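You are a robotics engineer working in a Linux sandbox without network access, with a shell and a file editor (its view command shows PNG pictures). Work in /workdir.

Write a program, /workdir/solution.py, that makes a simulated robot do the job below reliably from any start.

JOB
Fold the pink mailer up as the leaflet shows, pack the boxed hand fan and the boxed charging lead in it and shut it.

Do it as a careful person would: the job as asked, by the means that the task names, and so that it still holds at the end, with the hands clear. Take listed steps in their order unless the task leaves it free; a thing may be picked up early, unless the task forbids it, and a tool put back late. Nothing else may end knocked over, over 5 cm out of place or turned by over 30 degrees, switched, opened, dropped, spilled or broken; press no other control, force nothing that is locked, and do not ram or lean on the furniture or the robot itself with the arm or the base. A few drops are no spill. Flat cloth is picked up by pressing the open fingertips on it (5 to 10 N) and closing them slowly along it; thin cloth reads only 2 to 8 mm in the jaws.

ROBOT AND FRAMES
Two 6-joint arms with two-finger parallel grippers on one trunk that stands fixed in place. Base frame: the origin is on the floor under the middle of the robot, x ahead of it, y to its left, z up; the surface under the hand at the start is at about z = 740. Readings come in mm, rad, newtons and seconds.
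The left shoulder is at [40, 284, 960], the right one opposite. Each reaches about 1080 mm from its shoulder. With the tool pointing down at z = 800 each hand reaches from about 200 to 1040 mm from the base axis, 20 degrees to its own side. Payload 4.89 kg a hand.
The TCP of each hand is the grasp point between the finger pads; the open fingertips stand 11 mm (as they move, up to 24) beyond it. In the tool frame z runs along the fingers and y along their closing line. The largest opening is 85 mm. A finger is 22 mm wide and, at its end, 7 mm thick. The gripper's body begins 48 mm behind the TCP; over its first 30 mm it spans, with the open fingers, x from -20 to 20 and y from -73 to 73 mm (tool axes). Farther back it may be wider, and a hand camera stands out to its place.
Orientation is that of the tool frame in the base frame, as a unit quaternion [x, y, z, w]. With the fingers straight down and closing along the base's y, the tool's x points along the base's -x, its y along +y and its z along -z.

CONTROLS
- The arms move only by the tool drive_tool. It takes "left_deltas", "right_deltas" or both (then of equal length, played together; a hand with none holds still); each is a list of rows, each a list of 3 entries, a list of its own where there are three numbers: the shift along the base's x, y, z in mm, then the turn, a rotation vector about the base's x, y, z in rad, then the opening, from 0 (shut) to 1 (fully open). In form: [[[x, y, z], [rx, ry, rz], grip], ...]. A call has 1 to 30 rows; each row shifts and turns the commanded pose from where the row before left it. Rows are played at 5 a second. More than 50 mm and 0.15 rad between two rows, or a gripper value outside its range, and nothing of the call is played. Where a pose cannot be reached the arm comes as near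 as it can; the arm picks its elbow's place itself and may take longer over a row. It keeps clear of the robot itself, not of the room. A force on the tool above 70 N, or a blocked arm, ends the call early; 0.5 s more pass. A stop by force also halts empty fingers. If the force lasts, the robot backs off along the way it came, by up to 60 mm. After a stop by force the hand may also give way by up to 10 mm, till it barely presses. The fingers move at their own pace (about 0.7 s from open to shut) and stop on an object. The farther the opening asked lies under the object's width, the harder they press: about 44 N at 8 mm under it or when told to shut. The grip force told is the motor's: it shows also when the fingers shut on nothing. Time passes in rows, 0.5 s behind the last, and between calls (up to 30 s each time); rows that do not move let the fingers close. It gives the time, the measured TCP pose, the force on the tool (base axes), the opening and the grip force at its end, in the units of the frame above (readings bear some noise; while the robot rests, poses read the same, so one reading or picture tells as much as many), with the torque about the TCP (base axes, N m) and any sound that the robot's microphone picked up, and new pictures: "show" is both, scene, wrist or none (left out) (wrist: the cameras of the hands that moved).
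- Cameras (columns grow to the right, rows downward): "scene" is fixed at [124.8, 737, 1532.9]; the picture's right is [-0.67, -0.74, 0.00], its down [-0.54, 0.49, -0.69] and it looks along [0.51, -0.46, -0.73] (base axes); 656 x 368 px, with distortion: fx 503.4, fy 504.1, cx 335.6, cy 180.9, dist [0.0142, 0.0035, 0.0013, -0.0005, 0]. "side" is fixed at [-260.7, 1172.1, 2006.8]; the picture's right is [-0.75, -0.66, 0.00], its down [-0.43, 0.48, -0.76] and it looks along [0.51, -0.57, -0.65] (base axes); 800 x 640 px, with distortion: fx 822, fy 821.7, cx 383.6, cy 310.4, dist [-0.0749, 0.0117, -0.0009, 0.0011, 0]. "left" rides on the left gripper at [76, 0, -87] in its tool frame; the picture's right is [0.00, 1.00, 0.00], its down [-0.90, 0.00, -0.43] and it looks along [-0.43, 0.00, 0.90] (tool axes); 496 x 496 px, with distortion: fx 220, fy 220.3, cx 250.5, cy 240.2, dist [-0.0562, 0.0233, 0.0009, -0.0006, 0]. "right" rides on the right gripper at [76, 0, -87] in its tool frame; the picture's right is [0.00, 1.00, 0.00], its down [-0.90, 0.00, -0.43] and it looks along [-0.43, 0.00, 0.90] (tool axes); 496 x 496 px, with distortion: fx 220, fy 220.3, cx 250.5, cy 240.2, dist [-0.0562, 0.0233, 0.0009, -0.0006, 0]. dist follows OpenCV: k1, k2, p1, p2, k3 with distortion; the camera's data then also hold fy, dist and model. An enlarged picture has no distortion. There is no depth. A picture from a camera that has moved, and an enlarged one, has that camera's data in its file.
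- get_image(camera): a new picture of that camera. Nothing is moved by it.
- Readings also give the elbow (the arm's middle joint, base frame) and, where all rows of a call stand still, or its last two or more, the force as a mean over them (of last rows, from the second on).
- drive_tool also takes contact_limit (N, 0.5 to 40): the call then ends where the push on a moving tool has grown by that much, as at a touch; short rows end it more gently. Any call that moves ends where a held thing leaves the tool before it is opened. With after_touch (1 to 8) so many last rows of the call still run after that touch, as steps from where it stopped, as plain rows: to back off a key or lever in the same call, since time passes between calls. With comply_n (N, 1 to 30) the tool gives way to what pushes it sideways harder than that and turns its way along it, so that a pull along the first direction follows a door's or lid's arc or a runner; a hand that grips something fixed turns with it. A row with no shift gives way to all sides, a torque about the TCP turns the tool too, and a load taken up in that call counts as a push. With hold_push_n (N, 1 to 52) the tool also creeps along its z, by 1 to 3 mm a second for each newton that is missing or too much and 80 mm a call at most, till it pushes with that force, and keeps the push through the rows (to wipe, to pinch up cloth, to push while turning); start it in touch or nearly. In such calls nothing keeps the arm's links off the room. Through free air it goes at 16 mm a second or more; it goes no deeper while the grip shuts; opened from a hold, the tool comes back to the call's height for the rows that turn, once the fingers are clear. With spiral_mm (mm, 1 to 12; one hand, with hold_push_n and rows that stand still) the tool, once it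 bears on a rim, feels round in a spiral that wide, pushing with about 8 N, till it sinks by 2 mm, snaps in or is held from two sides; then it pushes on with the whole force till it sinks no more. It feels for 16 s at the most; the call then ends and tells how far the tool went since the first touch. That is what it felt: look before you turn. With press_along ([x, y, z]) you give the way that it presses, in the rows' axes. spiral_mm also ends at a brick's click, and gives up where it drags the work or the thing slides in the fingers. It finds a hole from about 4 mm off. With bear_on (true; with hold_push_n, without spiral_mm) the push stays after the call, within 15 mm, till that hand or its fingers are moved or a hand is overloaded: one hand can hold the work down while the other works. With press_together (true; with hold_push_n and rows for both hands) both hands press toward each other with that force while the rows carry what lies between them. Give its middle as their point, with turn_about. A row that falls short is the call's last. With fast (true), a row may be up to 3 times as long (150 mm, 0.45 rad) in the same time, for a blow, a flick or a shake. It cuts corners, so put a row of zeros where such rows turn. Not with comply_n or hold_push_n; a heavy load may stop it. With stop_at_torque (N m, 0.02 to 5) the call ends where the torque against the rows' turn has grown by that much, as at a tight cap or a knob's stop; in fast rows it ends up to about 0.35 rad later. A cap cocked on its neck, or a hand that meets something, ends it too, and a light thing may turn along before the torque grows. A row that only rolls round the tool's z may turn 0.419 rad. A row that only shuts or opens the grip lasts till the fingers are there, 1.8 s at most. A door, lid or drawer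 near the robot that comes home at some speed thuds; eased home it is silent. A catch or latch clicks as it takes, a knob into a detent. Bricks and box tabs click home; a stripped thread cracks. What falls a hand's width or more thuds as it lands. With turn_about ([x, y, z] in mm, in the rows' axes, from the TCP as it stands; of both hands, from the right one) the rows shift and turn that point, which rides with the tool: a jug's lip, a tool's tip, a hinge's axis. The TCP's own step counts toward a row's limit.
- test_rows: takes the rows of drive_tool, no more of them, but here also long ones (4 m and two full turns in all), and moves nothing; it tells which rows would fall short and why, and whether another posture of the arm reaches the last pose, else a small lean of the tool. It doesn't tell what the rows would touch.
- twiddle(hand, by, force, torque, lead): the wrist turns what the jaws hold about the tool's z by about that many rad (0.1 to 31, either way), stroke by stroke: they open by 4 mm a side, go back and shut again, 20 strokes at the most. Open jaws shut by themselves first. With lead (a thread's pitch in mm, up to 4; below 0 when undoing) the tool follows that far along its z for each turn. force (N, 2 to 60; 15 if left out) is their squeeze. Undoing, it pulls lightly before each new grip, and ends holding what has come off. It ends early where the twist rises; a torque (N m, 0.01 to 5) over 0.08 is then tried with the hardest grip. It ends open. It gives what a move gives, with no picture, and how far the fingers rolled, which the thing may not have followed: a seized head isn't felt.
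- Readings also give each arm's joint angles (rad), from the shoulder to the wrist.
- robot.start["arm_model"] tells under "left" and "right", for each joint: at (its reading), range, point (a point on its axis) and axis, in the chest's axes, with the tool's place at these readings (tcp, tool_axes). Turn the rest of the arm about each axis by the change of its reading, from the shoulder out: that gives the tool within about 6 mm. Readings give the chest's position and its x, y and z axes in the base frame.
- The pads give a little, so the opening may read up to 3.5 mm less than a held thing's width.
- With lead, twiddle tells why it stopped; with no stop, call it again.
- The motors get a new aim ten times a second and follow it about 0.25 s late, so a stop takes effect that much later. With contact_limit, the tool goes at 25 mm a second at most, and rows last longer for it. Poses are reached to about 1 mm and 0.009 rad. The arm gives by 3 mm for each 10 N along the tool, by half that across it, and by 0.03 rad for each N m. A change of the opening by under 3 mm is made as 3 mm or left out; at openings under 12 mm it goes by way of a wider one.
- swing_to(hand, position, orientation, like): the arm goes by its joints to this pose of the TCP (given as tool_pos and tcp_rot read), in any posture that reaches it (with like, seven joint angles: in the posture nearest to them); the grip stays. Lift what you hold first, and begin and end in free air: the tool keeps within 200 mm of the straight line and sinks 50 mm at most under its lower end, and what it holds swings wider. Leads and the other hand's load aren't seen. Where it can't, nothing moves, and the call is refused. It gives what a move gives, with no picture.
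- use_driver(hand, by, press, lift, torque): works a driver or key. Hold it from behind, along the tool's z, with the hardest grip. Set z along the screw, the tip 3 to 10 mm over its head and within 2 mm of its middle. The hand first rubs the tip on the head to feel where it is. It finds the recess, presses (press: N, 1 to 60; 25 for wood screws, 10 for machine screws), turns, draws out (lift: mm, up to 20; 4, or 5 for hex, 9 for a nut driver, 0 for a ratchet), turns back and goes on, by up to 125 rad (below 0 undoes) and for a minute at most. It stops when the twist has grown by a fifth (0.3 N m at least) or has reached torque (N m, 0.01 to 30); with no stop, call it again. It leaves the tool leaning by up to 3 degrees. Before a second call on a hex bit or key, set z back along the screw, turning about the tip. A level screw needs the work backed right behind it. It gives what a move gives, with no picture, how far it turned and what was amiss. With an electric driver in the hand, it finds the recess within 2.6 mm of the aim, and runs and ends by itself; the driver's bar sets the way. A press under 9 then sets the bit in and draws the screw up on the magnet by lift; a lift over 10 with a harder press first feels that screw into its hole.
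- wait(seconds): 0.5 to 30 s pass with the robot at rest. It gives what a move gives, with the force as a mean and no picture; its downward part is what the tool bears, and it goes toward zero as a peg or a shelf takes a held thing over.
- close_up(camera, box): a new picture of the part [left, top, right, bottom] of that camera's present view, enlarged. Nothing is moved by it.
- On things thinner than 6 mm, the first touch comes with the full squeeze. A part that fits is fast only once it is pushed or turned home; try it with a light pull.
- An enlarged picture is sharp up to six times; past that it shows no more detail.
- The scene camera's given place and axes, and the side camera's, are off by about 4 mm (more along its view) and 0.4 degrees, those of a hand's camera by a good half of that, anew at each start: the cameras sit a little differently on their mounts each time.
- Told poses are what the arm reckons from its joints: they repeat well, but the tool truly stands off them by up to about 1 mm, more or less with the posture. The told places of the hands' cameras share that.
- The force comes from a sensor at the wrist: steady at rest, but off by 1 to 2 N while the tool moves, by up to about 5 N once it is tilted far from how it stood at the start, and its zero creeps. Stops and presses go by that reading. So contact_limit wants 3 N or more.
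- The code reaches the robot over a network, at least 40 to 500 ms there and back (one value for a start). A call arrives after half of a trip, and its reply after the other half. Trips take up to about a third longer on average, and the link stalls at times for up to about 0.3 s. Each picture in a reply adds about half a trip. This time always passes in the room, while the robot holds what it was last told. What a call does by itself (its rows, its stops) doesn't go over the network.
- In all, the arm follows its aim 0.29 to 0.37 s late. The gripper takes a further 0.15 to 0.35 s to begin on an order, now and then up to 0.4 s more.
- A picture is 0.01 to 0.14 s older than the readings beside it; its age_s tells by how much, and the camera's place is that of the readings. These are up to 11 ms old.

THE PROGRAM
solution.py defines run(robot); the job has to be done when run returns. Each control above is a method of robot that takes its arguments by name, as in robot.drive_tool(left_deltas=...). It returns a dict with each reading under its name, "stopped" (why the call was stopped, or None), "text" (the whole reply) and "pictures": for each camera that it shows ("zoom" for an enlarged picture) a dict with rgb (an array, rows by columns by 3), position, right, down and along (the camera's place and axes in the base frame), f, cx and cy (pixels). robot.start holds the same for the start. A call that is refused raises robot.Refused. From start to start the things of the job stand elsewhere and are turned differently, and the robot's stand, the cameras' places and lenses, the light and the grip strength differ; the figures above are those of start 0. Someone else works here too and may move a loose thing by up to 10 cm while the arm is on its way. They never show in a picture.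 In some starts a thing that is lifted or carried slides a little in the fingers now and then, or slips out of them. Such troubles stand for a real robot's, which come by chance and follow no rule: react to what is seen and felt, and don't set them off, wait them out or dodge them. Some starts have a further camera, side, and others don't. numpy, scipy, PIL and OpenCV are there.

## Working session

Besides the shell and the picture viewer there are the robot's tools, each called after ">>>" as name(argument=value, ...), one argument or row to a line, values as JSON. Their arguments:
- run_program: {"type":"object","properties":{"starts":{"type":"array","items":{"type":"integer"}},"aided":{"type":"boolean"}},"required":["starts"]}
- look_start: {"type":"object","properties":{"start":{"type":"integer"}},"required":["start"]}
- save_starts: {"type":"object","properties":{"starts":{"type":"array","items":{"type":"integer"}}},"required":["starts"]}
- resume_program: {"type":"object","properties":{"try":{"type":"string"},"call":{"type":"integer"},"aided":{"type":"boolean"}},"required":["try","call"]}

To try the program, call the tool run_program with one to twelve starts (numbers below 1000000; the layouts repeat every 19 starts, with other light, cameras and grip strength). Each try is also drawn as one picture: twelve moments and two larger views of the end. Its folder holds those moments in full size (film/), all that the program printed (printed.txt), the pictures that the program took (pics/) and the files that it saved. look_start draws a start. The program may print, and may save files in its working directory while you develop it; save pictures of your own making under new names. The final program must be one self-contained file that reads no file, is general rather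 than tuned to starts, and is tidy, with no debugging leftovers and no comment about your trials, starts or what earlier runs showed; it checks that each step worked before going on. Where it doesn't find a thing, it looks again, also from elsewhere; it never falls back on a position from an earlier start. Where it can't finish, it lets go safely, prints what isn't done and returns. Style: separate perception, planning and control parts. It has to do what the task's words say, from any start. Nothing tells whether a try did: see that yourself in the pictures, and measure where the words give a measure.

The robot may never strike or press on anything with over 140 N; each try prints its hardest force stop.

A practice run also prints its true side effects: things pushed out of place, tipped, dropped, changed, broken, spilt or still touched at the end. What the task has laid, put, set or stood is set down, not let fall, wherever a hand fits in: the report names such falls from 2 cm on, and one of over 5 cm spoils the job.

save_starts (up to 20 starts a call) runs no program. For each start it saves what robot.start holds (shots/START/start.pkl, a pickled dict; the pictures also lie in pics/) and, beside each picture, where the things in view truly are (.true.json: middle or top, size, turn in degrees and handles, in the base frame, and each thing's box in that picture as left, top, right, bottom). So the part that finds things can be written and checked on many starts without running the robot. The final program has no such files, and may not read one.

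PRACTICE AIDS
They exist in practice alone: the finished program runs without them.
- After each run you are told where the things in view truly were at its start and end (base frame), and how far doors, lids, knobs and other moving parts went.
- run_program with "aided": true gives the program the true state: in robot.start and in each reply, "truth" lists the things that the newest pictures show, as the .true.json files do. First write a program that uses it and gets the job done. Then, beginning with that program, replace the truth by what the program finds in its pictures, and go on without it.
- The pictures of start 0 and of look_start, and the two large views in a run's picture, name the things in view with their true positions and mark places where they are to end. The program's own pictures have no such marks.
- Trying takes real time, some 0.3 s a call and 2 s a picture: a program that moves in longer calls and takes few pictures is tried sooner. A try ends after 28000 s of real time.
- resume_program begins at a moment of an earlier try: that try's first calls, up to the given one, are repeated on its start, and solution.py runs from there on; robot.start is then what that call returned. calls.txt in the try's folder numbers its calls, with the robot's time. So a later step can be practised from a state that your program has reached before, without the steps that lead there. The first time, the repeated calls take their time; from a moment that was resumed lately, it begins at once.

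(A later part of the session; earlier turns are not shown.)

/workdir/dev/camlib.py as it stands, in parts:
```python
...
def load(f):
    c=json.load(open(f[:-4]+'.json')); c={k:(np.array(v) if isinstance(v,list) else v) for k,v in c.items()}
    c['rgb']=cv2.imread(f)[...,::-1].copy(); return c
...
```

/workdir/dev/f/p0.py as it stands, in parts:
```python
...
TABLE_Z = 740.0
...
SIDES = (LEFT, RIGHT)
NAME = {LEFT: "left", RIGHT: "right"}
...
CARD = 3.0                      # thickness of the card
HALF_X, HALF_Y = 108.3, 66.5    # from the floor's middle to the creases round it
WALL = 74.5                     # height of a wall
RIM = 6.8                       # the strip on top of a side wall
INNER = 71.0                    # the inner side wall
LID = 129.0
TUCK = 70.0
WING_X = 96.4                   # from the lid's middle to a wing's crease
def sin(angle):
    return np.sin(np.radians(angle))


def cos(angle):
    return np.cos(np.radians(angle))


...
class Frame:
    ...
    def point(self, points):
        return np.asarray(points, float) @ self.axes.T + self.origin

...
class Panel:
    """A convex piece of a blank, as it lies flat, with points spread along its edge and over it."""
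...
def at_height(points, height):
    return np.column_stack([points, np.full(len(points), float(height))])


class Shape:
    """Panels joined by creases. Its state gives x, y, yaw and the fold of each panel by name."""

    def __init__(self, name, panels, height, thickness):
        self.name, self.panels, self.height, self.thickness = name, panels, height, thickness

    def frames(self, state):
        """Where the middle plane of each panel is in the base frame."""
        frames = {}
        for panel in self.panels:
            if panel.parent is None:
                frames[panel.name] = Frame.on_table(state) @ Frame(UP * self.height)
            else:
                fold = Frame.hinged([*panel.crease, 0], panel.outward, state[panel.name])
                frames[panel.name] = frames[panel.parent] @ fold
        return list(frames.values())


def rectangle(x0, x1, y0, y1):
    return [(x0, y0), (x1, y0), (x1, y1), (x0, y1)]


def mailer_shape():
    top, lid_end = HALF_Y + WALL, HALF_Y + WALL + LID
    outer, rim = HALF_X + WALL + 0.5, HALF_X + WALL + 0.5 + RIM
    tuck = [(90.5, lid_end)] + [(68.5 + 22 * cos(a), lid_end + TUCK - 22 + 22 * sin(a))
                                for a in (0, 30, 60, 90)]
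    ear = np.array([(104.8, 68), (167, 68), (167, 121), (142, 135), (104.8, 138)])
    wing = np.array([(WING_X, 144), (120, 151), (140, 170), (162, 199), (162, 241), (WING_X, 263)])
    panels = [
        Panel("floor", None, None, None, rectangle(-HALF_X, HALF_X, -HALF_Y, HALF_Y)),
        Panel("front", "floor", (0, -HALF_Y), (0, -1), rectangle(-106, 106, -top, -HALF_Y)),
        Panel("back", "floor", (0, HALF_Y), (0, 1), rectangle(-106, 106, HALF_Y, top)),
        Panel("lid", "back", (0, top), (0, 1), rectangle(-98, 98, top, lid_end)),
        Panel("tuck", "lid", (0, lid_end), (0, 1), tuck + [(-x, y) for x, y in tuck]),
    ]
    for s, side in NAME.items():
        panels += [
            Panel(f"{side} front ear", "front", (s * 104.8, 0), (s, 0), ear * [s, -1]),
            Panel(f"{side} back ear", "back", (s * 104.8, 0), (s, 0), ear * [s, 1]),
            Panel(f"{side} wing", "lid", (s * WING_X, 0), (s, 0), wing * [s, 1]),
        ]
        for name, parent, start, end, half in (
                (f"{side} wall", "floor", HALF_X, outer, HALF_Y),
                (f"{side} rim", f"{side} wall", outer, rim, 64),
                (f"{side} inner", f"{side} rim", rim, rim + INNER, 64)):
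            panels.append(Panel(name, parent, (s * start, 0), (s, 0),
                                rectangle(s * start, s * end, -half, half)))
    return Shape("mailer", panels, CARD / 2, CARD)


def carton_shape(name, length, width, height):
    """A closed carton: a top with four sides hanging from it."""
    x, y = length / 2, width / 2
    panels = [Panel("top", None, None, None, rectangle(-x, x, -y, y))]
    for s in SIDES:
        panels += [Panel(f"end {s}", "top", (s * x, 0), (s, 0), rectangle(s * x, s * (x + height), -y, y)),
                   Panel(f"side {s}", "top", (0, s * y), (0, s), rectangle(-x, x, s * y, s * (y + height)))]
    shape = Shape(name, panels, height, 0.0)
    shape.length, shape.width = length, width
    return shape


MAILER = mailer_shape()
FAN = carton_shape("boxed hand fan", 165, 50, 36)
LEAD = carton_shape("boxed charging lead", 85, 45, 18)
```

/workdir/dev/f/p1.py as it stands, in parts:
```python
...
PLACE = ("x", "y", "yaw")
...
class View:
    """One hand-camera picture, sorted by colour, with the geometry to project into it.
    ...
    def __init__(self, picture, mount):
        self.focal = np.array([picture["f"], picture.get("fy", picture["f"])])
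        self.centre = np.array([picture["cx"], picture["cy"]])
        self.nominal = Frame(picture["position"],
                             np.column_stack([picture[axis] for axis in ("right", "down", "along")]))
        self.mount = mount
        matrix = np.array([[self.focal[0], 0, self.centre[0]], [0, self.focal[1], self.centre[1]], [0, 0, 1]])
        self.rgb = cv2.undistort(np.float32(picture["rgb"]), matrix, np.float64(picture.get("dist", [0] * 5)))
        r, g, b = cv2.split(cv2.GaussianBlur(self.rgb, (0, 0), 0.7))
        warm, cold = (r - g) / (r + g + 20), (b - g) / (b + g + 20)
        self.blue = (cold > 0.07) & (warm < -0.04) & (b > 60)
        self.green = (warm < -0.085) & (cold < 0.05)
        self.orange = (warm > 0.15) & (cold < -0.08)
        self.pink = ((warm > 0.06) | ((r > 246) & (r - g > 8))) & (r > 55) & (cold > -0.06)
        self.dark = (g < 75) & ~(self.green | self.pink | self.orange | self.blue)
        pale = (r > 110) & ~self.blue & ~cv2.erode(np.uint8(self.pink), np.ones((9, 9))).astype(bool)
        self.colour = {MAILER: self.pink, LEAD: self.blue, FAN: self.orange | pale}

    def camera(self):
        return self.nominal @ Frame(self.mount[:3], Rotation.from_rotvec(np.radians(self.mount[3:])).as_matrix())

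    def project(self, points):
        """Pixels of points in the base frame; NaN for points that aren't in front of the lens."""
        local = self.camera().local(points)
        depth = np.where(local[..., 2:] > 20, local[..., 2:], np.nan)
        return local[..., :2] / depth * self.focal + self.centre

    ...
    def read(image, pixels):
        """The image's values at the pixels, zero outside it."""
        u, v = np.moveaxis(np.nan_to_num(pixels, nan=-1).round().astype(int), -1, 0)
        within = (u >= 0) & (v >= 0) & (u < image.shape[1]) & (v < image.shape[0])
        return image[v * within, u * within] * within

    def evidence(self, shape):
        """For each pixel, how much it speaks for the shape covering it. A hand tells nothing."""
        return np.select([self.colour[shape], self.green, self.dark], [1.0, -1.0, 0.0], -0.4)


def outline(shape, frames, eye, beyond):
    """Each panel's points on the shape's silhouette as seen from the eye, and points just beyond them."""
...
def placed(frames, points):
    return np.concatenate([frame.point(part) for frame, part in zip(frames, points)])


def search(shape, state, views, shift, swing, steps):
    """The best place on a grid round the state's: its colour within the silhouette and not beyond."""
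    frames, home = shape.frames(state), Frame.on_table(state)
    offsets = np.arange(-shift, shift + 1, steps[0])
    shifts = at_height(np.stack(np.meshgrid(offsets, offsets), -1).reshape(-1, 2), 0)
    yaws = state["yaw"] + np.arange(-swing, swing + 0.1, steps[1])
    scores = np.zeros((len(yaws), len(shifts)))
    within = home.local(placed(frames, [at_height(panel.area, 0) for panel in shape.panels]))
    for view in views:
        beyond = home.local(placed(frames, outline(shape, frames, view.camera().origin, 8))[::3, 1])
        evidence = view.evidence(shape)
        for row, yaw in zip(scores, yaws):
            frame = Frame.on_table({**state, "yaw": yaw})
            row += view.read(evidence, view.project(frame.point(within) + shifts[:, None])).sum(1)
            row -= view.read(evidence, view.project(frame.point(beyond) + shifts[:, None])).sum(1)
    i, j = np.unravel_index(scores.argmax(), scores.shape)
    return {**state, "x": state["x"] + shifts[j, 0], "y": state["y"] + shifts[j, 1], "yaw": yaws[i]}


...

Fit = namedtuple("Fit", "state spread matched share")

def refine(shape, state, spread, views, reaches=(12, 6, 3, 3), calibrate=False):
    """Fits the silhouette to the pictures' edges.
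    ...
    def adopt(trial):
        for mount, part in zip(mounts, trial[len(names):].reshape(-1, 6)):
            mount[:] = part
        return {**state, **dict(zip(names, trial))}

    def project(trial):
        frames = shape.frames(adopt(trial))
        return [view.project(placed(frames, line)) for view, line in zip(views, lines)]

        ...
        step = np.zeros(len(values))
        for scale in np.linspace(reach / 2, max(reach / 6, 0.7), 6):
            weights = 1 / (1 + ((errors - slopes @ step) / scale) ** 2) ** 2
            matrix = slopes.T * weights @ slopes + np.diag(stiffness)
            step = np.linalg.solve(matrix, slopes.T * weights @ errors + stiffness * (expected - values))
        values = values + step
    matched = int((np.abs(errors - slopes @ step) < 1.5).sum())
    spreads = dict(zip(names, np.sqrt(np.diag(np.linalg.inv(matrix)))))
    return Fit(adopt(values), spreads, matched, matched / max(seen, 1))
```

```bash
cd /workdir/dev/f && python3 - <<'P'
s=open('p0.py').read()
a=s.index('def mailer_shape'); b=s.index('def carton_shape')
s=s[:a]+'''def mailer_shape():
    top, lid_end = HALF_Y + WALL, HALF_Y + WALL + LID
    outer = HALF_X + SIDE_WALL
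    tuck = [(93, lid_end)] + [(70.4 + 22 * cos(a), lid_end + TUCK - 22 + 22 * sin(a))
                              for a in (0, 30, 60, 90)]
    ear = np.array([(104.8, 68), (167.5, 68), (167.8, 123.6), (142, 137.5), (104.8, 139.7)])
    wing = np.array([(WING_X, 142.3), (120, 150.7), (141.5, 168.5), (163.3, 199), (163.3, 241.7),
                     (WING_X, 265.8)])
    panels = [
        Panel("floor", None, None, None, rectangle(-HALF_X, HALF_X, -HALF_Y, HALF_Y)),
        Panel("front", "floor", (0, -HALF_Y), (0, -1), rectangle(-106, 106, -top - 0.7, -HALF_Y)),
        Panel("back", "floor", (0, HALF_Y), (0, 1), rectangle(-106, 106, HALF_Y, top)),
        Panel("lid", "back", (0, top), (0, 1), rectangle(-98, 98, top, lid_end)),
        Panel("tuck", "lid", (0, lid_end), (0, 1), tuck + [(-x, y) for x, y in tuck]),
    ]
    for s, side in NAME.items():
        panels += [
            Panel(f"{side} front ear", "front", (s * 104.8, 0), (s, 0), ear * [s, -1]),
            Panel(f"{side} back ear", "back", (s * 104.8, 0), (s, 0), ear * [s, 1]),
            Panel(f"{side} wing", "lid", (s * WING_X, 0), (s, 0), wing * [s, 1]),
        ]
        for name, parent, start, length, near, far in (
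                (f"{side} wall", "floor", HALF_X, SIDE_WALL, 67.8, 67.8),
                (f"{side} rim", f"{side} wall", outer, RIM, 64.2, 64.2),
                (f"{side} inner", f"{side} rim", outer + RIM, INNER, 64, 61)):
            corners = [(s * x, e * y) for x, y in ((start, near), (start + length, far)) for e in SIDES]
            panels.append(Panel(name, parent, (s * start, 0), (s, 0), corners))
    return Shape("mailer", panels, CARD / 2, CARD, fold=0.0, radius=160)


'''+s[b:]
s=s.replace("INNER = 71.0 ","INNER = 73.5 ").replace("TUCK = 70.0","TUCK = 70.5").replace('''WALL = 74.5                     # height of a wall
''','''WALL, SIDE_WALL = 74.5, 75.0    # heights of the front and back walls, and of the side walls
''')
s=s.replace('''    """Panels joined by creases. Its state gives x, y, yaw and the fold of each panel by name."""

    def __init__(self, name, panels, height, thickness):
        self.name, self.panels, self.height, self.thickness = name, panels, height, thickness
''','''    """Panels joined by creases. Its state gives x, y, yaw and the fold of each panel by name.

    `fold` is how its creases stand to begin with, and `radius` how far its origin may be from the
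    middle of a patch of its colour.
    """

    def __init__(self, name, panels, height, thickness, fold, radius):
        self.name, self.panels, self.height, self.thickness = name, panels, height, thickness
        self.folds, self.radius = {panel.name: fold for panel in panels[1:]}, radius
''').replace("Shape(name, panels, height, 0.0)","Shape(name, panels, height, 0.0, fold=-90.0, radius=x)")
open('p0.py','w').write(s)

s=open('p1.py').read()
s=s.replace('''np.array([picture["cx"], picture["cy"]])''','''np.array([picture["cx"], picture["cy"]]) - 0.5''')
s=s.replace('''        pale = (r > 110) & ~self.blue & ~cv2.erode(np.uint8(self.pink), np.ones((9, 9))).astype(bool)
        self.colour = {MAILER: self.pink, LEAD: self.blue, FAN: self.orange | pale}
''','''        pale = (r > 110) & ~(self.blue | self.pink | self.green)
        self.mark = {MAILER: self.pink, LEAD: self.blue, FAN: self.orange}
        self.colour = {**self.mark, FAN: self.orange | pale}
''')
s+='''
def convincing(fit):
    """Whether enough of the silhouette was matched to trust the place."""
    return (fit.matched >= 20 and fit.share > 0.5
            and max(fit.spread["x"], fit.spread["y"]) < 2.5 and fit.spread["yaw"] < 2.0)


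def locate(shape, state, views, shift, swing, folds=None):
    """The fit of a shape that may be anywhere within the shift and swing of the state's place."""
    step = np.clip(shift / 8, 8, 16)
    state = search(shape, state, views, shift, swing, (step, 6))
    state = search(shape, state, views, step, 6, (step / 4, 1.5))
    return refine(shape, state, {"x": 10, "y": 10, "yaw": 4, **(folds or {})}, views, (6, 4, 3))


def find(shape, views, yaw, swing):
    """The best fit of a shape at any patch of its colour in the views, or None."""
    fits = []
    for view in views:
        _, _, stats, centres = cv2.connectedComponentsWithStats(np.uint8(view.mark[shape]))
        camera = view.camera()
        for index in 1 + np.argsort(-stats[1:, cv2.CC_STAT_AREA])[:5]:
            ray = camera.axes @ [*((centres[index] - view.centre) / view.focal), 1]
            if ray[2] > -0.2:
                continue
            depth = (TABLE_Z + shape.height - camera.origin[2]) / ray[2]
            if stats[index, cv2.CC_STAT_AREA] * (depth / view.focal[0]) ** 2 < shape.radius ** 2 / 8:
                continue
            x, y, _ = camera.origin + depth * ray
            fits.append(locate(shape, {**shape.folds, "x": x, "y": y, "yaw": yaw}, [view], shape.radius, swing))
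    return max(filter(convincing, fits), key=lambda fit: fit.matched * fit.share, default=None)


def silhouette(shape, state, view):
    """The pixels that the shape would cover."""
    mask = np.zeros(view.dark.shape, np.uint8)
    edges = [at_height(panel.edge, 0) for panel in shape.panels]
    pixels = view.project(placed(shape.frames(state), edges))
    for polygon in np.split(pixels, np.cumsum([len(edge) for edge in edges])[:-1]):
        polygon = polygon[np.isfinite(polygon[:, 0])]
        if len(polygon):
            cv2.fillConvexPoly(mask, np.int32(polygon.round()), 1)
    return mask


def scan_folds(shape, state, views, names):
    """Tries each named crease through its range; one that can't be seen keeps its expected fold."""
    evidence = [np.float32(view.evidence(shape)) for view in views]

    def score(trial, name):
        seen = sum(float(np.vdot(image, silhouette(shape, trial, view))) for image, view in zip(evidence, views))
        return seen - 5 * abs(trial[name] - state[name])

    best = state
    for name in 2 * list(names):
        angles = np.arange(state[name] % 6 - 36, 126, 6)
        best = max(({**best, name: angle} for angle in angles), key=lambda trial: score(trial, name))
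    return best


class Room:
    """A map of the table from above: where its front edge is and what else stands on it."""

    CELL = 5.0
    CORNER = np.array([300.0, -600.0])
    SIZE = (180, 320)

    def __init__(self, views, things):
        cells = np.stack(np.meshgrid(*map(np.arange, self.SIZE), indexing="ij"), -1)
        points = np.dstack([self.CORNER + self.CELL * cells, np.full(self.SIZE, TABLE_Z)])
        seen, mat = np.zeros(self.SIZE, bool), np.zeros(self.SIZE, bool)
        for view in views:
            pixels = view.project(points)
            seen |= view.read(cv2.erode(np.uint8(~view.dark), np.ones((7, 7))), pixels) > 0
            mat |= view.read(view.green, pixels)
        seen &= self.distances(self.footprints(things)) > 30
        on_table = (mat & seen).sum(1) > 0.6 * seen.sum(1)
        first = np.convolve(on_table, np.ones(12), "valid").argmax()
        self.edge = self.CORNER[0] + self.CELL * first
        self.blocked = cv2.morphologyEx(np.uint8(seen & ~mat), cv2.MORPH_OPEN, np.ones((3, 3)))
        self.blocked[:first + 4] = 0

    def cells(self, points):
        return ((points[..., :2] - self.CORNER) / self.CELL)[..., ::-1]

    def footprints(self, things):
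        mask = np.zeros(self.SIZE, np.uint8)
        for shape, state in things.items():
            for panel, frame in zip(shape.panels, shape.frames(state)):
                corners = self.cells(frame.point(at_height(panel.corners, 0)))
                cv2.fillConvexPoly(mask, np.int32(corners.round()), 1)
        return mask

    def distances(self, mask):
        """For each cell, how far it is outside the mask; negative within it."""
        outside, inside = (cv2.distanceTransform(np.uint8(m), cv2.DIST_L2, 5) for m in (mask == 0, mask > 0))
        return self.CELL * (outside - inside)

    def clearance(self, things):
        """A function that tells how far points are from the obstacles and the given things."""
        distances = self.distances(self.blocked | self.footprints(things))
        return lambda points: View.read(distances, self.cells(points))

'''
open('p1.py','w').write(s)
P
cat > ../t1.py <<'P'
import pickle,glob,time,sys
exec(open('/workdir/dev/f/p0.py').read()+open('/workdir/dev/f/p1.py').read())
np.set_printoptions(precision=1,suppress=True,linewidth=200); ims=[]
for d in sorted(glob.glob('/workdir/runs/041_*')):
    R=pickle.load(open(d+'/rec.pkl','rb')); M={c:np.zeros(6) for c in ('left','right')}; t0=time.time()
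    V=[View(r['pic'],M[r['cam']]) for r in R]; T=R[1]['truth']
    def e(f,n):
        if f is None: return None
        m=T[n]; x=np.array([f.state[k] for k in PLACE])-[*m['centre'][:2],m['yaw']]; x[2]=(x[2]+90)%180-90; return f'{x} {f.matched} {f.share:.2f}'
    f0=find(MAILER,V[:2],-90,60)
    f=refine(MAILER,f0.state,dict(x=20,y=20,yaw=5),V[:4],calibrate=True)
    g={s:find(s,V[1:2],0,90) for s in (FAN,LEAD)}
    room=Room(V[:2],{MAILER:f.state,**{s:x.state for s,x in g.items() if x}})
    print(d[-2:],e(f0,'m'),e(f,'m'),'|',e(g[FAN],'boxed hand fan'),e(g[LEAD],'boxed charging lead'),room.edge,round(time.time()-t0,1))
    ims.append((room.blocked*255+room.footprints({MAILER:f.state,**{s:x.state for s,x in g.items() if x}})*100+20*(1-room.blocked))[::-1,::-1])
cv2.imwrite('/workdir/pics/a.png',np.vstack([np.hstack(ims[:4]),np.hstack(ims[4:])]))
P
python3 ../t1.py
```

```text
19 [ 1.3  2.4 -0.1] 292 0.97 [-0.3  2.8 -0.3] 1136 0.95 | None [-0.7  1.9  0.5] 59 0.79 475.0 2.8
20 [-0.8  0.6 -0.5] 348 0.95 [-0.5  0.5 -0.4] 1117 0.94 | [0.2 0.4 0.3] 119 0.93 [-0.  -0.3  0.3] 59 0.95 510.0 2.1
22 [-0.7  0.9  0.4] 283 0.92 [-0.1  0.2  0.1] 1095 0.95 | [1.1 0.3 0.5] 53 0.96 [-0.2  0.9 -1.8] 71 0.84 555.0 2.1
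23 [ 6.  -0.8 -0.1] 315 0.96 [ 0.5 -0.2 -0.1] 1182 0.96 | [-0.3 -0.9 -0.1] 90 0.87 [-0.9  0.5 -0.2] 66 0.92 555.0 2.3
28 [-2.3  4.7  0.3] 323 0.96 [-0.4 -0.2  0.8] 1176 0.95 | [1.8 0.4 0.9] 129 0.90 [0.9 1.2 2. ] 78 0.93 505.0 2.1
30 [-2.5  0.9 -0. ] 342 0.94 [-1.7 -0.3 -0.1] 641 0.96 | [-0.7 -0.9  0.1] 116 0.94 [ 0.8 -0.2 -0.9] 75 0.85 595.0 1.5
32 [-0.  2. -0.] 343 0.95 [-0.6  0.7 -0.1] 1206 0.94 | [-0.1  0.2 -0.3] 126 1.02 [ 0.8  0.5 -0.4] 67 0.91 415.0 2.3
37 [-2.2  0.6 -0.2] 333 0.97 [-0.4  1.  -0.4] 1200 0.96 | [-1.8 -0.3 -0.7] 119 0.94 [-2.1 -1.5 -0.3] 75 0.91 460.0 2.0
```

View /workdir/pics/a.png

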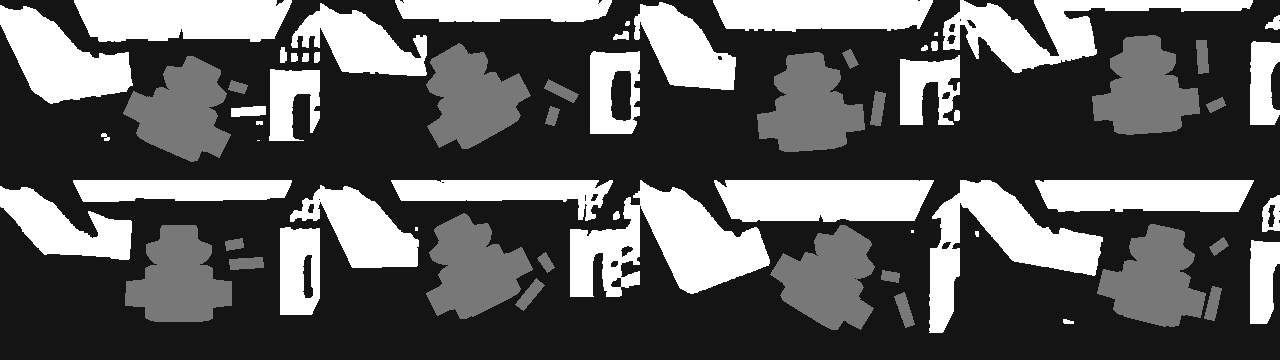

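```bash
cd /workdir/dev/f && python3 - <<'P'
s=open('p1.py').read()
a=s.index('        r, g, b = cv2.split'); b=s.index('        self.dark =')
s=s[:a]+'''        smooth = cv2.GaussianBlur(self.rgb, (0, 0), 0.7)
        rows, columns = self.rgb.shape[:2]
        grey = picture["rgb"][-rows // 10:, 2 * columns // 5:3 * columns // 5].mean((0, 1))  # the palm
        r, g, b = cv2.split(np.where(smooth[..., 1:2] > 247, 255, smooth * (grey[1] / grey).clip(0.85, 1.18)))
        warm, cold = (r - g) / (r + g + 20), (b - g) / (b + g + 20)
        self.blue = (cold > 0.07) & (warm < -0.04) & (b > 60)
        self.green = (warm < -0.075) & (cold < 0.05)
        self.orange = (warm > 0.13) & (cold < -0.06)
        self.pink = ((warm > 0.06) | ((smooth[..., 0] > 246) & (r - g > 8))) & (r > 55) & (cold > -0.04)
'''+s[b:]
s=s.replace('''        on_table = (mat & seen).sum(1) > 0.6 * seen.sum(1)
''','''        near = seen & (np.abs(points[..., 1] - things[MAILER]["y"] - 100) < 400)
        on_table = (mat & near).sum(1) > 0.7 * near.sum(1)
''')
open('p1.py','w').write(s)
P
cat >> ../t1.py <<'P'
def cls(v):
    o=np.full(v.rgb.shape,170,np.uint8)
    for m,c in ((v.colour[FAN],(255,255,255)),(v.dark,(0,0,0)),(v.green,(0,120,0)),(v.pink,(255,120,200)),(v.blue,(0,60,255)),(v.orange,(255,140,0))): o[m]=c
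    return cv2.resize(o,(200,200),interpolation=cv2.INTER_AREA)
ims=[cls(View(pickle.load(open(f'/workdir/shots/{n}/start.pkl','rb'))['pictures'][c],np.zeros(6))) for n in range(16) for c in ('left','right')]
cv2.imwrite('/workdir/pics/a.png',np.vstack([np.hstack(ims[i:i+8]) for i in range(0,32,8)])[...,::-1])
P
python3 ../t1.py
```

```text
19 [ 1.3  2.4 -0.1] 303 0.98 [-0.2  2.8 -0.3] 1165 0.95 | [0.6 0.9 0.3] 77 0.94 [-0.5  2.1  0.5] 63 0.79 415.0 2.4
20 [-0.8  0.6 -0.5] 350 0.96 [-0.5  0.5 -0.4] 1124 0.95 | [0.2 0.4 0.3] 125 0.95 [-0.1 -0.3  0.3] 61 0.98 505.0 1.9
22 [-0.7  1.   0.3] 287 0.90 [-0.1  0.2  0.1] 1132 0.95 | [1.1 0.3 0.5] 88 0.81 [ 0.1  1.2 -2. ] 82 0.96 455.0 1.6
23 [ 6.  -0.8 -0.1] 317 0.96 [ 0.5 -0.2 -0.1] 1179 0.95 | [-0.3 -0.8 -0. ] 78 0.76 [-0.8  0.4 -0.3] 67 0.93 555.0 2.7
28 [-2.3  4.7  0.3] 323 0.96 [-0.4 -0.2  0.8] 1163 0.94 | [1.7 0.4 0.8] 139 1.00 [0.4 1.1 1.4] 74 0.90 505.0 2.0
30 [-2.5  0.8 -0. ] 339 0.93 [-1.7 -0.6 -0.1] 622 0.94 | [-0.4 -0.7  0.1] 50 0.75 [ 0.5 -0.   0.6] 73 0.81 505.0 2.0
32 [-0.  2. -0.] 342 0.95 [-0.6  0.7 -0.1] 1210 0.94 | [-0.   0.2 -0.3] 131 1.05 None 415.0 2.1
37 [-2.2  0.6 -0.2] 329 0.96 [-0.4  1.  -0.4] 1197 0.95 | [-1.8 -0.2 -0.7] 118 0.94 [-2.1 -1.5 -0.3] 75 0.91 455.0 2.1
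```

View /workdir/pics/a.png

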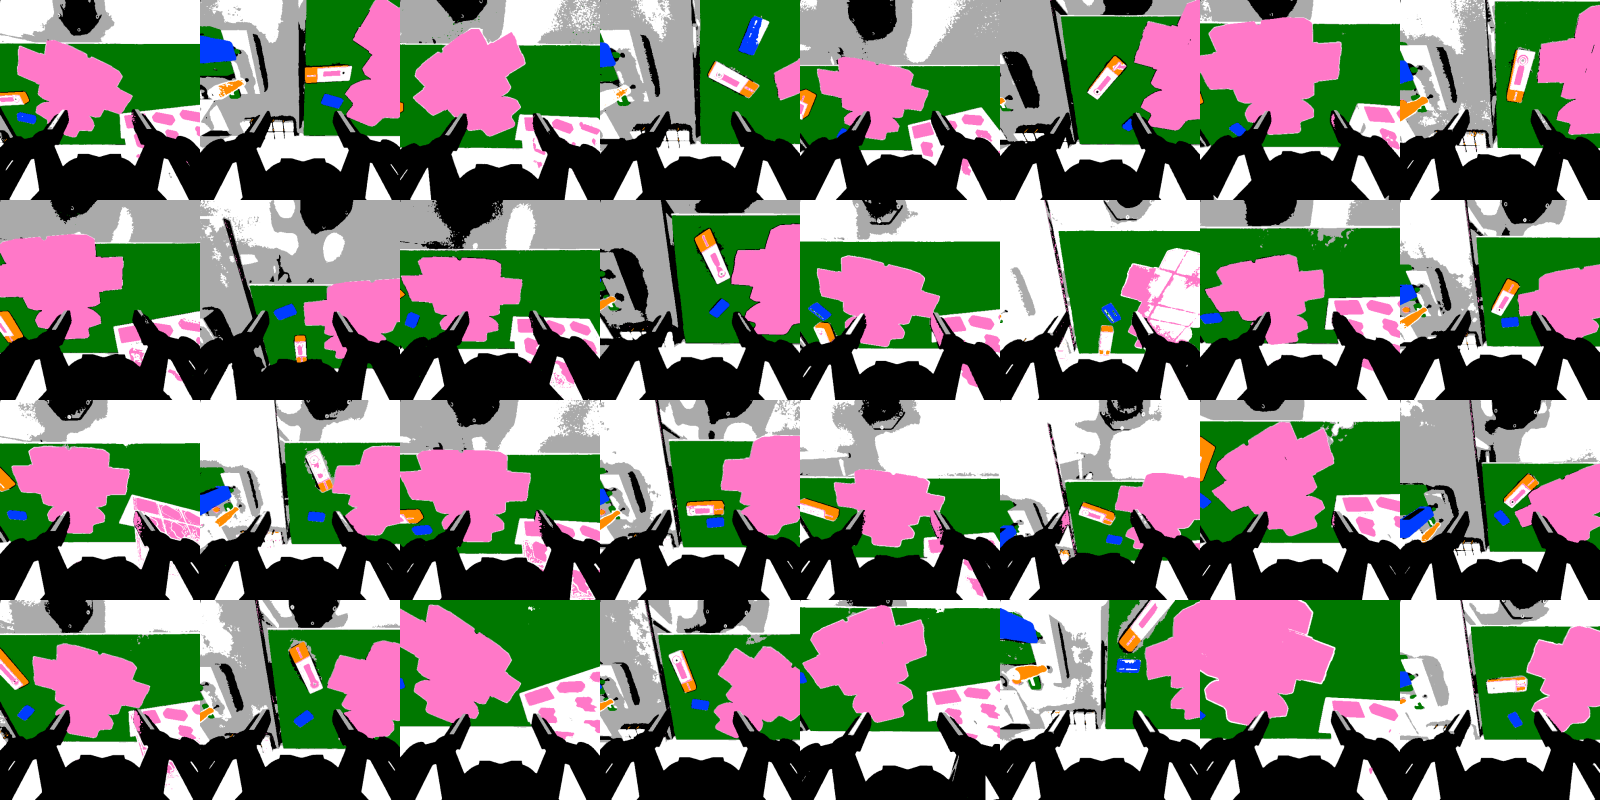

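```bash
cd /workdir/dev/f && python3 - <<'P'
s=open('p1.py').read()
a=s.index('        pale = (r > 110)'); b=s.index('    def camera(self)')
s=s[:a]+'''        card = cv2.dilate(cv2.erode(np.uint8(self.pink), np.ones((9, 9))), np.ones((11, 11))) > 0
        pale = (r > 110) & ~(self.blue | self.orange | self.green | card)
        self.mark = {MAILER: self.pink, LEAD: self.blue, FAN: self.orange}
        self.colour = {MAILER: self.pink, LEAD: self.blue | pale, FAN: self.orange | pale}
        for shape in (LEAD, FAN):
            self.colour[shape] = cv2.morphologyEx(np.uint8(self.colour[shape]), cv2.MORPH_CLOSE, np.ones((3, 3))) > 0

'''+s[b:]
s=s.replace("np.select([self.colour[shape], self.green, self.dark], [1.0, -1.0, 0.0], -0.4)","np.select([self.mark[shape], self.colour[shape], self.green, self.dark | self.glare],\n                         [1.0, 0.5, -1.0, 0.0], -0.4)")
s=s.replace("        r, g, b = cv2.split(np.where(smooth[..., 1:2] > 247,","        self.glare = smooth[..., 1] > 247\n        r, g, b = cv2.split(np.where(self.glare[..., None],")
s=s.replace("A hand tells nothing.","Hands and glare tell nothing.")
open('p1.py','w').write(s)
P
python3 ../t1.py; cd ..; python3 - <<'P'
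exec(open('/workdir/dev/f/p0.py').read()+open('/workdir/dev/f/p1.py').read())
import pickle
R=pickle.load(open('/workdir/runs/041_start32/rec.pkl','rb')); v=View(R[1]['pic'],np.zeros(6)); u,w=v.project(np.array([715,-255,758])).astype(int)
print(v.rgb[w-20:w+21:3,u+12].astype(int).tolist()); print(v.dark[w-20:w+21:3,u+12]*1, R[1]['pic']['rgb'][-49:,198:297].mean((0,1)))
P
```

```text
19 [ 1.3  2.4 -0.1] 303 0.98 [-0.2  2.8 -0.3] 1165 0.95 | [0.5 1.2 0.3] 92 1.12 [-0.5  2.1  0.5] 63 0.79 415.0 2.3
20 [-0.8  0.6 -0.5] 350 0.96 [-0.5  0.5 -0.4] 1124 0.95 | [0.2 0.4 0.3] 129 0.98 [-0.1 -0.3  0.3] 61 0.98 505.0 2.0
22 [-0.7  1.   0.3] 287 0.90 [-0.1  0.2  0.1] 1132 0.95 | [1.1 0.4 0.5] 110 1.01 [ 0.1  1.2 -2. ] 82 0.96 455.0 2.2
23 [ 6.  -0.8 -0.1] 317 0.96 [ 0.5 -0.2 -0.1] 1179 0.95 | [-0.1 -1.1 -0.1] 99 0.98 [-0.8  0.4 -0.3] 67 0.93 555.0 2.9
28 [-2.3  4.7  0.3] 323 0.96 [-0.4 -0.2  0.8] 1163 0.94 | [1.7 0.4 0.8] 139 0.99 [0.4 1.1 1.4] 74 0.90 505.0 2.1
30 [-2.5  0.8 -0. ] 339 0.93 [-1.7 -0.6 -0.1] 622 0.94 | [-0.4 -0.6  0.2] 58 0.88 [ 0.5 -0.   0.6] 73 0.81 505.0 2.0
32 [-0.  2. -0.] 342 0.95 [-0.6  0.7 -0.1] 1210 0.94 | [-0.   0.2 -0.3] 136 1.09 None 415.0 2.3
37 [-2.2  0.6 -0.2] 329 0.96 [-0.4  1.  -0.4] 1197 0.95 | [-1.8 -0.2 -0.7] 124 0.98 [-2.1 -1.5 -0.3] 75 0.91 455.0 2.2
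[[61, 86, 76], [57, 80, 72], [51, 72, 66], [47, 79, 106], [80, 135, 197], [153, 197, 245], [123, 174, 231], [77, 142, 214], [69, 127, 193], [71, 121, 183], [74, 122, 178], [56, 87, 106], [60, 82, 74], [64, 88, 77]]
[0 0 0 0 0 0 0 0 0 0 0 0 0 0] [33.89136261 34.24489796 33.07957122]
```

```bash
cd /workdir/dev/f && python3 - <<'P'
s=open('p1.py').read()
s=s.replace("        self.dark = (g < 75) & ~(self.green | self.pink | self.orange | self.blue)\n","        black = (g < 75) & ~(self.green | self.pink | self.orange | self.blue)\n        self.dark = cv2.morphologyEx(np.uint8(black), cv2.MORPH_OPEN, np.ones((5, 5))) > 0\n")
s=s.replace('Fit = namedtuple("Fit", "state spread matched share")','Fit = namedtuple("Fit", "state spread matched share convincing")')
a=s.index('    return Fit(adopt(values)'); b=s.index('def locate')
s=s[:a]+'''    share = matched / max(seen, 1)
    error = max(spreads["x"], spreads["y"], np.radians(spreads["yaw"]) * shape.radius)
    return Fit(adopt(values), spreads, matched, share, matched >= 20 and share > 0.5 and error < 2.5)


'''+s[b:]
s=s.replace("max(filter(convincing, fits), key","max((fit for fit in fits if fit.convincing), key")
open('p1.py','w').write(s)
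P
python3 ../t1.py
```

```text
19 [ 1.3  2.4 -0.1] 308 0.96 [-0.2  2.8 -0.3] 1184 0.94 | [0.5 0.9 0.2] 95 0.84 [-0.7  2.   0.3] 63 0.79 415.0 2.3
20 [-0.8  0.6 -0.5] 351 0.96 [-0.5  0.5 -0.4] 1133 0.94 | [0.1 0.4 0.3] 129 0.97 [-0.1 -0.3  0.3] 61 0.87 505.0 1.9
22 [-0.7  0.9  0.4] 293 0.89 [-0.1  0.2  0.1] 1149 0.94 | [1.1 0.3 0.5] 125 0.95 [ 0.1  1.1 -2. ] 82 0.96 455.0 1.5
23 [ 6.  -0.8 -0.1] 321 0.95 [ 0.5 -0.2 -0.1] 1204 0.94 | [-0.2 -1.1 -0.1] 101 0.94 [-0.8  0.4 -0.3] 67 0.93 555.0 2.5
28 [-2.3  4.7  0.3] 332 0.96 [-0.4 -0.2  0.8] 1184 0.93 | [1.7 0.4 0.8] 139 0.94 [0.4 1.1 1.4] 74 0.88 505.0 2.1
30 [-2.5  0.8 -0. ] 339 0.93 [-1.7 -0.6 -0.1] 626 0.94 | [-0.6 -0.9  0.1] 95 0.90 [ 0.5 -0.   0.6] 73 0.81 505.0 2.1
32 [-0.  2. -0.] 342 0.95 [-0.6  0.7 -0.1] 1216 0.94 | [-0.   0.2 -0.3] 138 0.93 None 415.0 2.0
37 [-2.2  0.6 -0.2] 335 0.93 [-0.4  1.  -0.4] 1231 0.94 | [-1.7 -0.3 -0.7] 128 0.97 [-2.1 -1.5 -0.3] 75 0.91 455.0 2.1
```

```bash
cd /workdir/dev; python3 - <<'P'
exec(open('/workdir/dev/f/p0.py').read()+open('/workdir/dev/f/p1.py').read())
import pickle
R=pickle.load(open('/workdir/runs/041_start32/rec.pkl','rb')); v=View(R[1]['pic'],np.zeros(6))
_l=locate
def locate(*a):
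    f=_l(*a); print([round(a[1][k]) for k in PLACE],[round(f.state[k]) for k in PLACE],f[1:]); return f
find(LEAD,[v],0,90)
print(cv2.connectedComponentsWithStats(np.uint8(v.blue))[2], v.project(np.array([715,-255,758])))
P
```

```text
[712, -252, 0] [698, -232, -8] ({'x': np.float64(0.8445939372711804), 'y': np.float64(1.1273838548903676), 'yaw': np.float64(2.163105681209277)}, 29, np.float64(0.3258426966292135), np.False_)
[[     0      0    496    496 244861]
 [   163    178     46     31   1155]] [184.32103029 194.19727388]
```

```bash
cd /workdir/dev/f && python3 - <<'P'
s=open('p1.py').read()
a=s.index('    frames, home = shape.frames(state)'); b=s.index('    i, j = np.unravel_index')
s=s[:a]+'''    offsets = np.arange(-shift, shift + 1, steps[0])
    shifts = at_height(np.stack(np.meshgrid(offsets, offsets), -1).reshape(-1, 2), 0)
    yaws = state["yaw"] + np.arange(-swing, swing + 0.1, steps[1])
    scores = np.zeros((len(yaws), len(shifts)))
    for view in views:
        evidence = view.evidence(shape)
        for row, yaw in zip(scores, yaws):
            frames = shape.frames({**state, "yaw": yaw})
            within = placed(frames, [at_height(panel.area, 0) for panel in shape.panels])
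            beyond = placed(frames, outline(shape, frames, view.camera().origin, 4 + steps[0] / 2))[::3, 1]
            for points, sign in ((within, 1), (beyond, -1)):
                row += sign * view.read(evidence, view.project(points + shifts[:, None])).mean(1)
'''+s[b:]
open('p1.py','w').write(s)
P
python3 ../t1.py; cd ..; python3 - <<'P'
exec(open('/workdir/dev/f/p0.py').read()+open('/workdir/dev/f/p1.py').read())
import pickle,glob,json
np.set_printoptions(precision=0,suppress=True)
for n in range(19):
    T={}
    for f in glob.glob(f'../shots/{n}/pics/*.true.json'):
        for t in json.load(open(f))['things']: T[t['name']]=t
    P=pickle.load(open(f'../shots/{n}/start.pkl','rb'))['pictures']; V=[View(P[c],np.zeros(6)) for c in ('left','right')]
    def e(f,n):
        if f is None: return None
        m=T[n]; x=np.array([f.state[k] for k in PLACE])-[*m['centre'][:2],m['yaw']]; x[2]=(x[2]+90)%180-90; return f'{x} {f.matched} {f.share:.2f}'
    print(n,e(find(MAILER,V,-90,60),'pink mailer'),e(find(FAN,V,0,90),FAN.name),e(find(LEAD,V,0,90),LEAD.name))
P
```

```text
19 [ 1.3  2.4 -0.1] 308 0.96 [-0.2  2.8 -0.3] 1184 0.94 | [0.6 0.4 0.2] 101 0.89 [-0.7  2.  -0.4] 61 0.76 415.0 3.0
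20 [-0.8  0.6 -0.5] 351 0.96 [-0.5  0.5 -0.4] 1133 0.94 | [0.1 0.4 0.3] 129 0.97 [-0.1 -0.3  0.4] 61 0.87 505.0 3.3
22 [-0.7  0.9  0.4] 293 0.89 [-0.1  0.2  0.1] 1149 0.94 | [1.1 0.3 0.5] 125 0.95 [ 0.1  1.1 -2.2] 81 0.95 455.0 2.9
23 [ 6.  -0.8 -0.1] 321 0.95 [ 0.5 -0.2 -0.1] 1204 0.94 | [-0.2 -1.2 -0.2] 101 0.94 [-0.8  0.4 -0.2] 67 0.93 555.0 4.7
28 [-2.3  4.7  0.3] 332 0.96 [-0.4 -0.2  0.8] 1184 0.93 | [1.7 0.4 0.8] 139 0.94 [ 0.8  1.  -0.7] 67 0.81 505.0 3.6
30 [-2.5  0.8 -0. ] 339 0.93 [-1.7 -0.6 -0.1] 626 0.94 | [-0.6 -0.9  0.1] 95 0.90 [ 0.5 -0.   0.6] 71 0.79 505.0 3.3
32 [-0.  2. -0.] 342 0.95 [-0.6  0.7 -0.1] 1216 0.94 | [-0.   0.2 -0.3] 138 0.93 [0.4 0.2 0.3] 66 0.89 415.0 2.7
37 [-2.2  0.6 -0.2] 335 0.93 [-0.4  1.  -0.4] 1231 0.94 | [-1.7 -0.3 -0.7] 128 0.97 [-2.3 -1.1  0.1] 75 0.94 455.0 3.2
0 [ 0. -2. -0.] 319 0.93 [ 2. -4.  1.] 83 0.99 [ 2. -4.  1.] 82 0.98
1 [-2. -1. -1.] 200 0.59 [ 3. -0.  0.] 111 0.97 [ 4. -3. -0.] 64 0.68
2 [-1.  2.  0.] 319 0.94 [ 4.  1. -1.] 95 0.86 [-5.  2. -3.] 23 1.15
3 [ 1. -1. -0.] 157 0.95 [-0. -1.  1.] 101 0.91 [ 0.  5. -2.] 41 0.89
4 [2. 1. 0.] 281 0.94 [-2. -0.  0.] 78 1.00 [-1. -0. -0.] 83 0.94
5 [ 4. -4.  0.] 319 0.95 [2. 1. 0.] 82 0.90 [ 4. -2. -0.] 65 0.78
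6 [ 4. -3. -0.] 291 0.84 [ 7. -5.  0.] 72 0.99 [ 5. -0. -1.] 79 0.98
7 [1. 3. 0.] 292 0.91 [ 1.  1. -0.] 91 0.80 [-0. -0. -1.] 75 1.00
8 [0. 1. 0.] 308 0.90 [2. 2. 0.] 123 0.90 [3. 1. 1.] 84 0.95
9 [-1.  2.  0.] 286 0.87 [-3.  0.  0.] 110 0.83 [ 0. -0.  1.] 82 0.96
10 [-2. -3.  0.] 287 0.85 [-3. -1.  0.] 136 0.98 [-5. -0.  1.] 75 0.90
11 [-2. -1. -1.] 300 0.89 [-1. -0. -0.] 135 0.96 [-1. -1.  0.] 77 0.90
12 [ 1.  4. -0.] 315 0.92 [2. 4. 0.] 71 0.92 [ 2.  4. -0.] 77 0.99
13 [4. 1. 0.] 297 0.91 [ 0.  1. -0.] 102 0.96 [-0.  2. -0.] 72 0.95
14 [-1.  3. -1.] 148 0.94 [-3.  2. -0.] 92 0.98 [-1.  2. -1.] 66 0.81
15 [-0. -1. -0.] 201 0.96 [-1.  2. -0.] 127 0.96 [ 0.  3. -2.] 81 0.99
16 [1. 1. 0.] 316 0.95 [ 3. -2. -0.] 125 0.95 [-1.  3. -1.] 74 0.97
17 [ 2. -1. -0.] 173 0.91 [ 1.  0. -0.] 95 1.00 [2. 3. 1.] 56 0.97
18 [ 2.  2. -0.] 318 0.93 [ 3.  2. -0.] 132 0.99 [1. 3. 0.] 78 0.97
```

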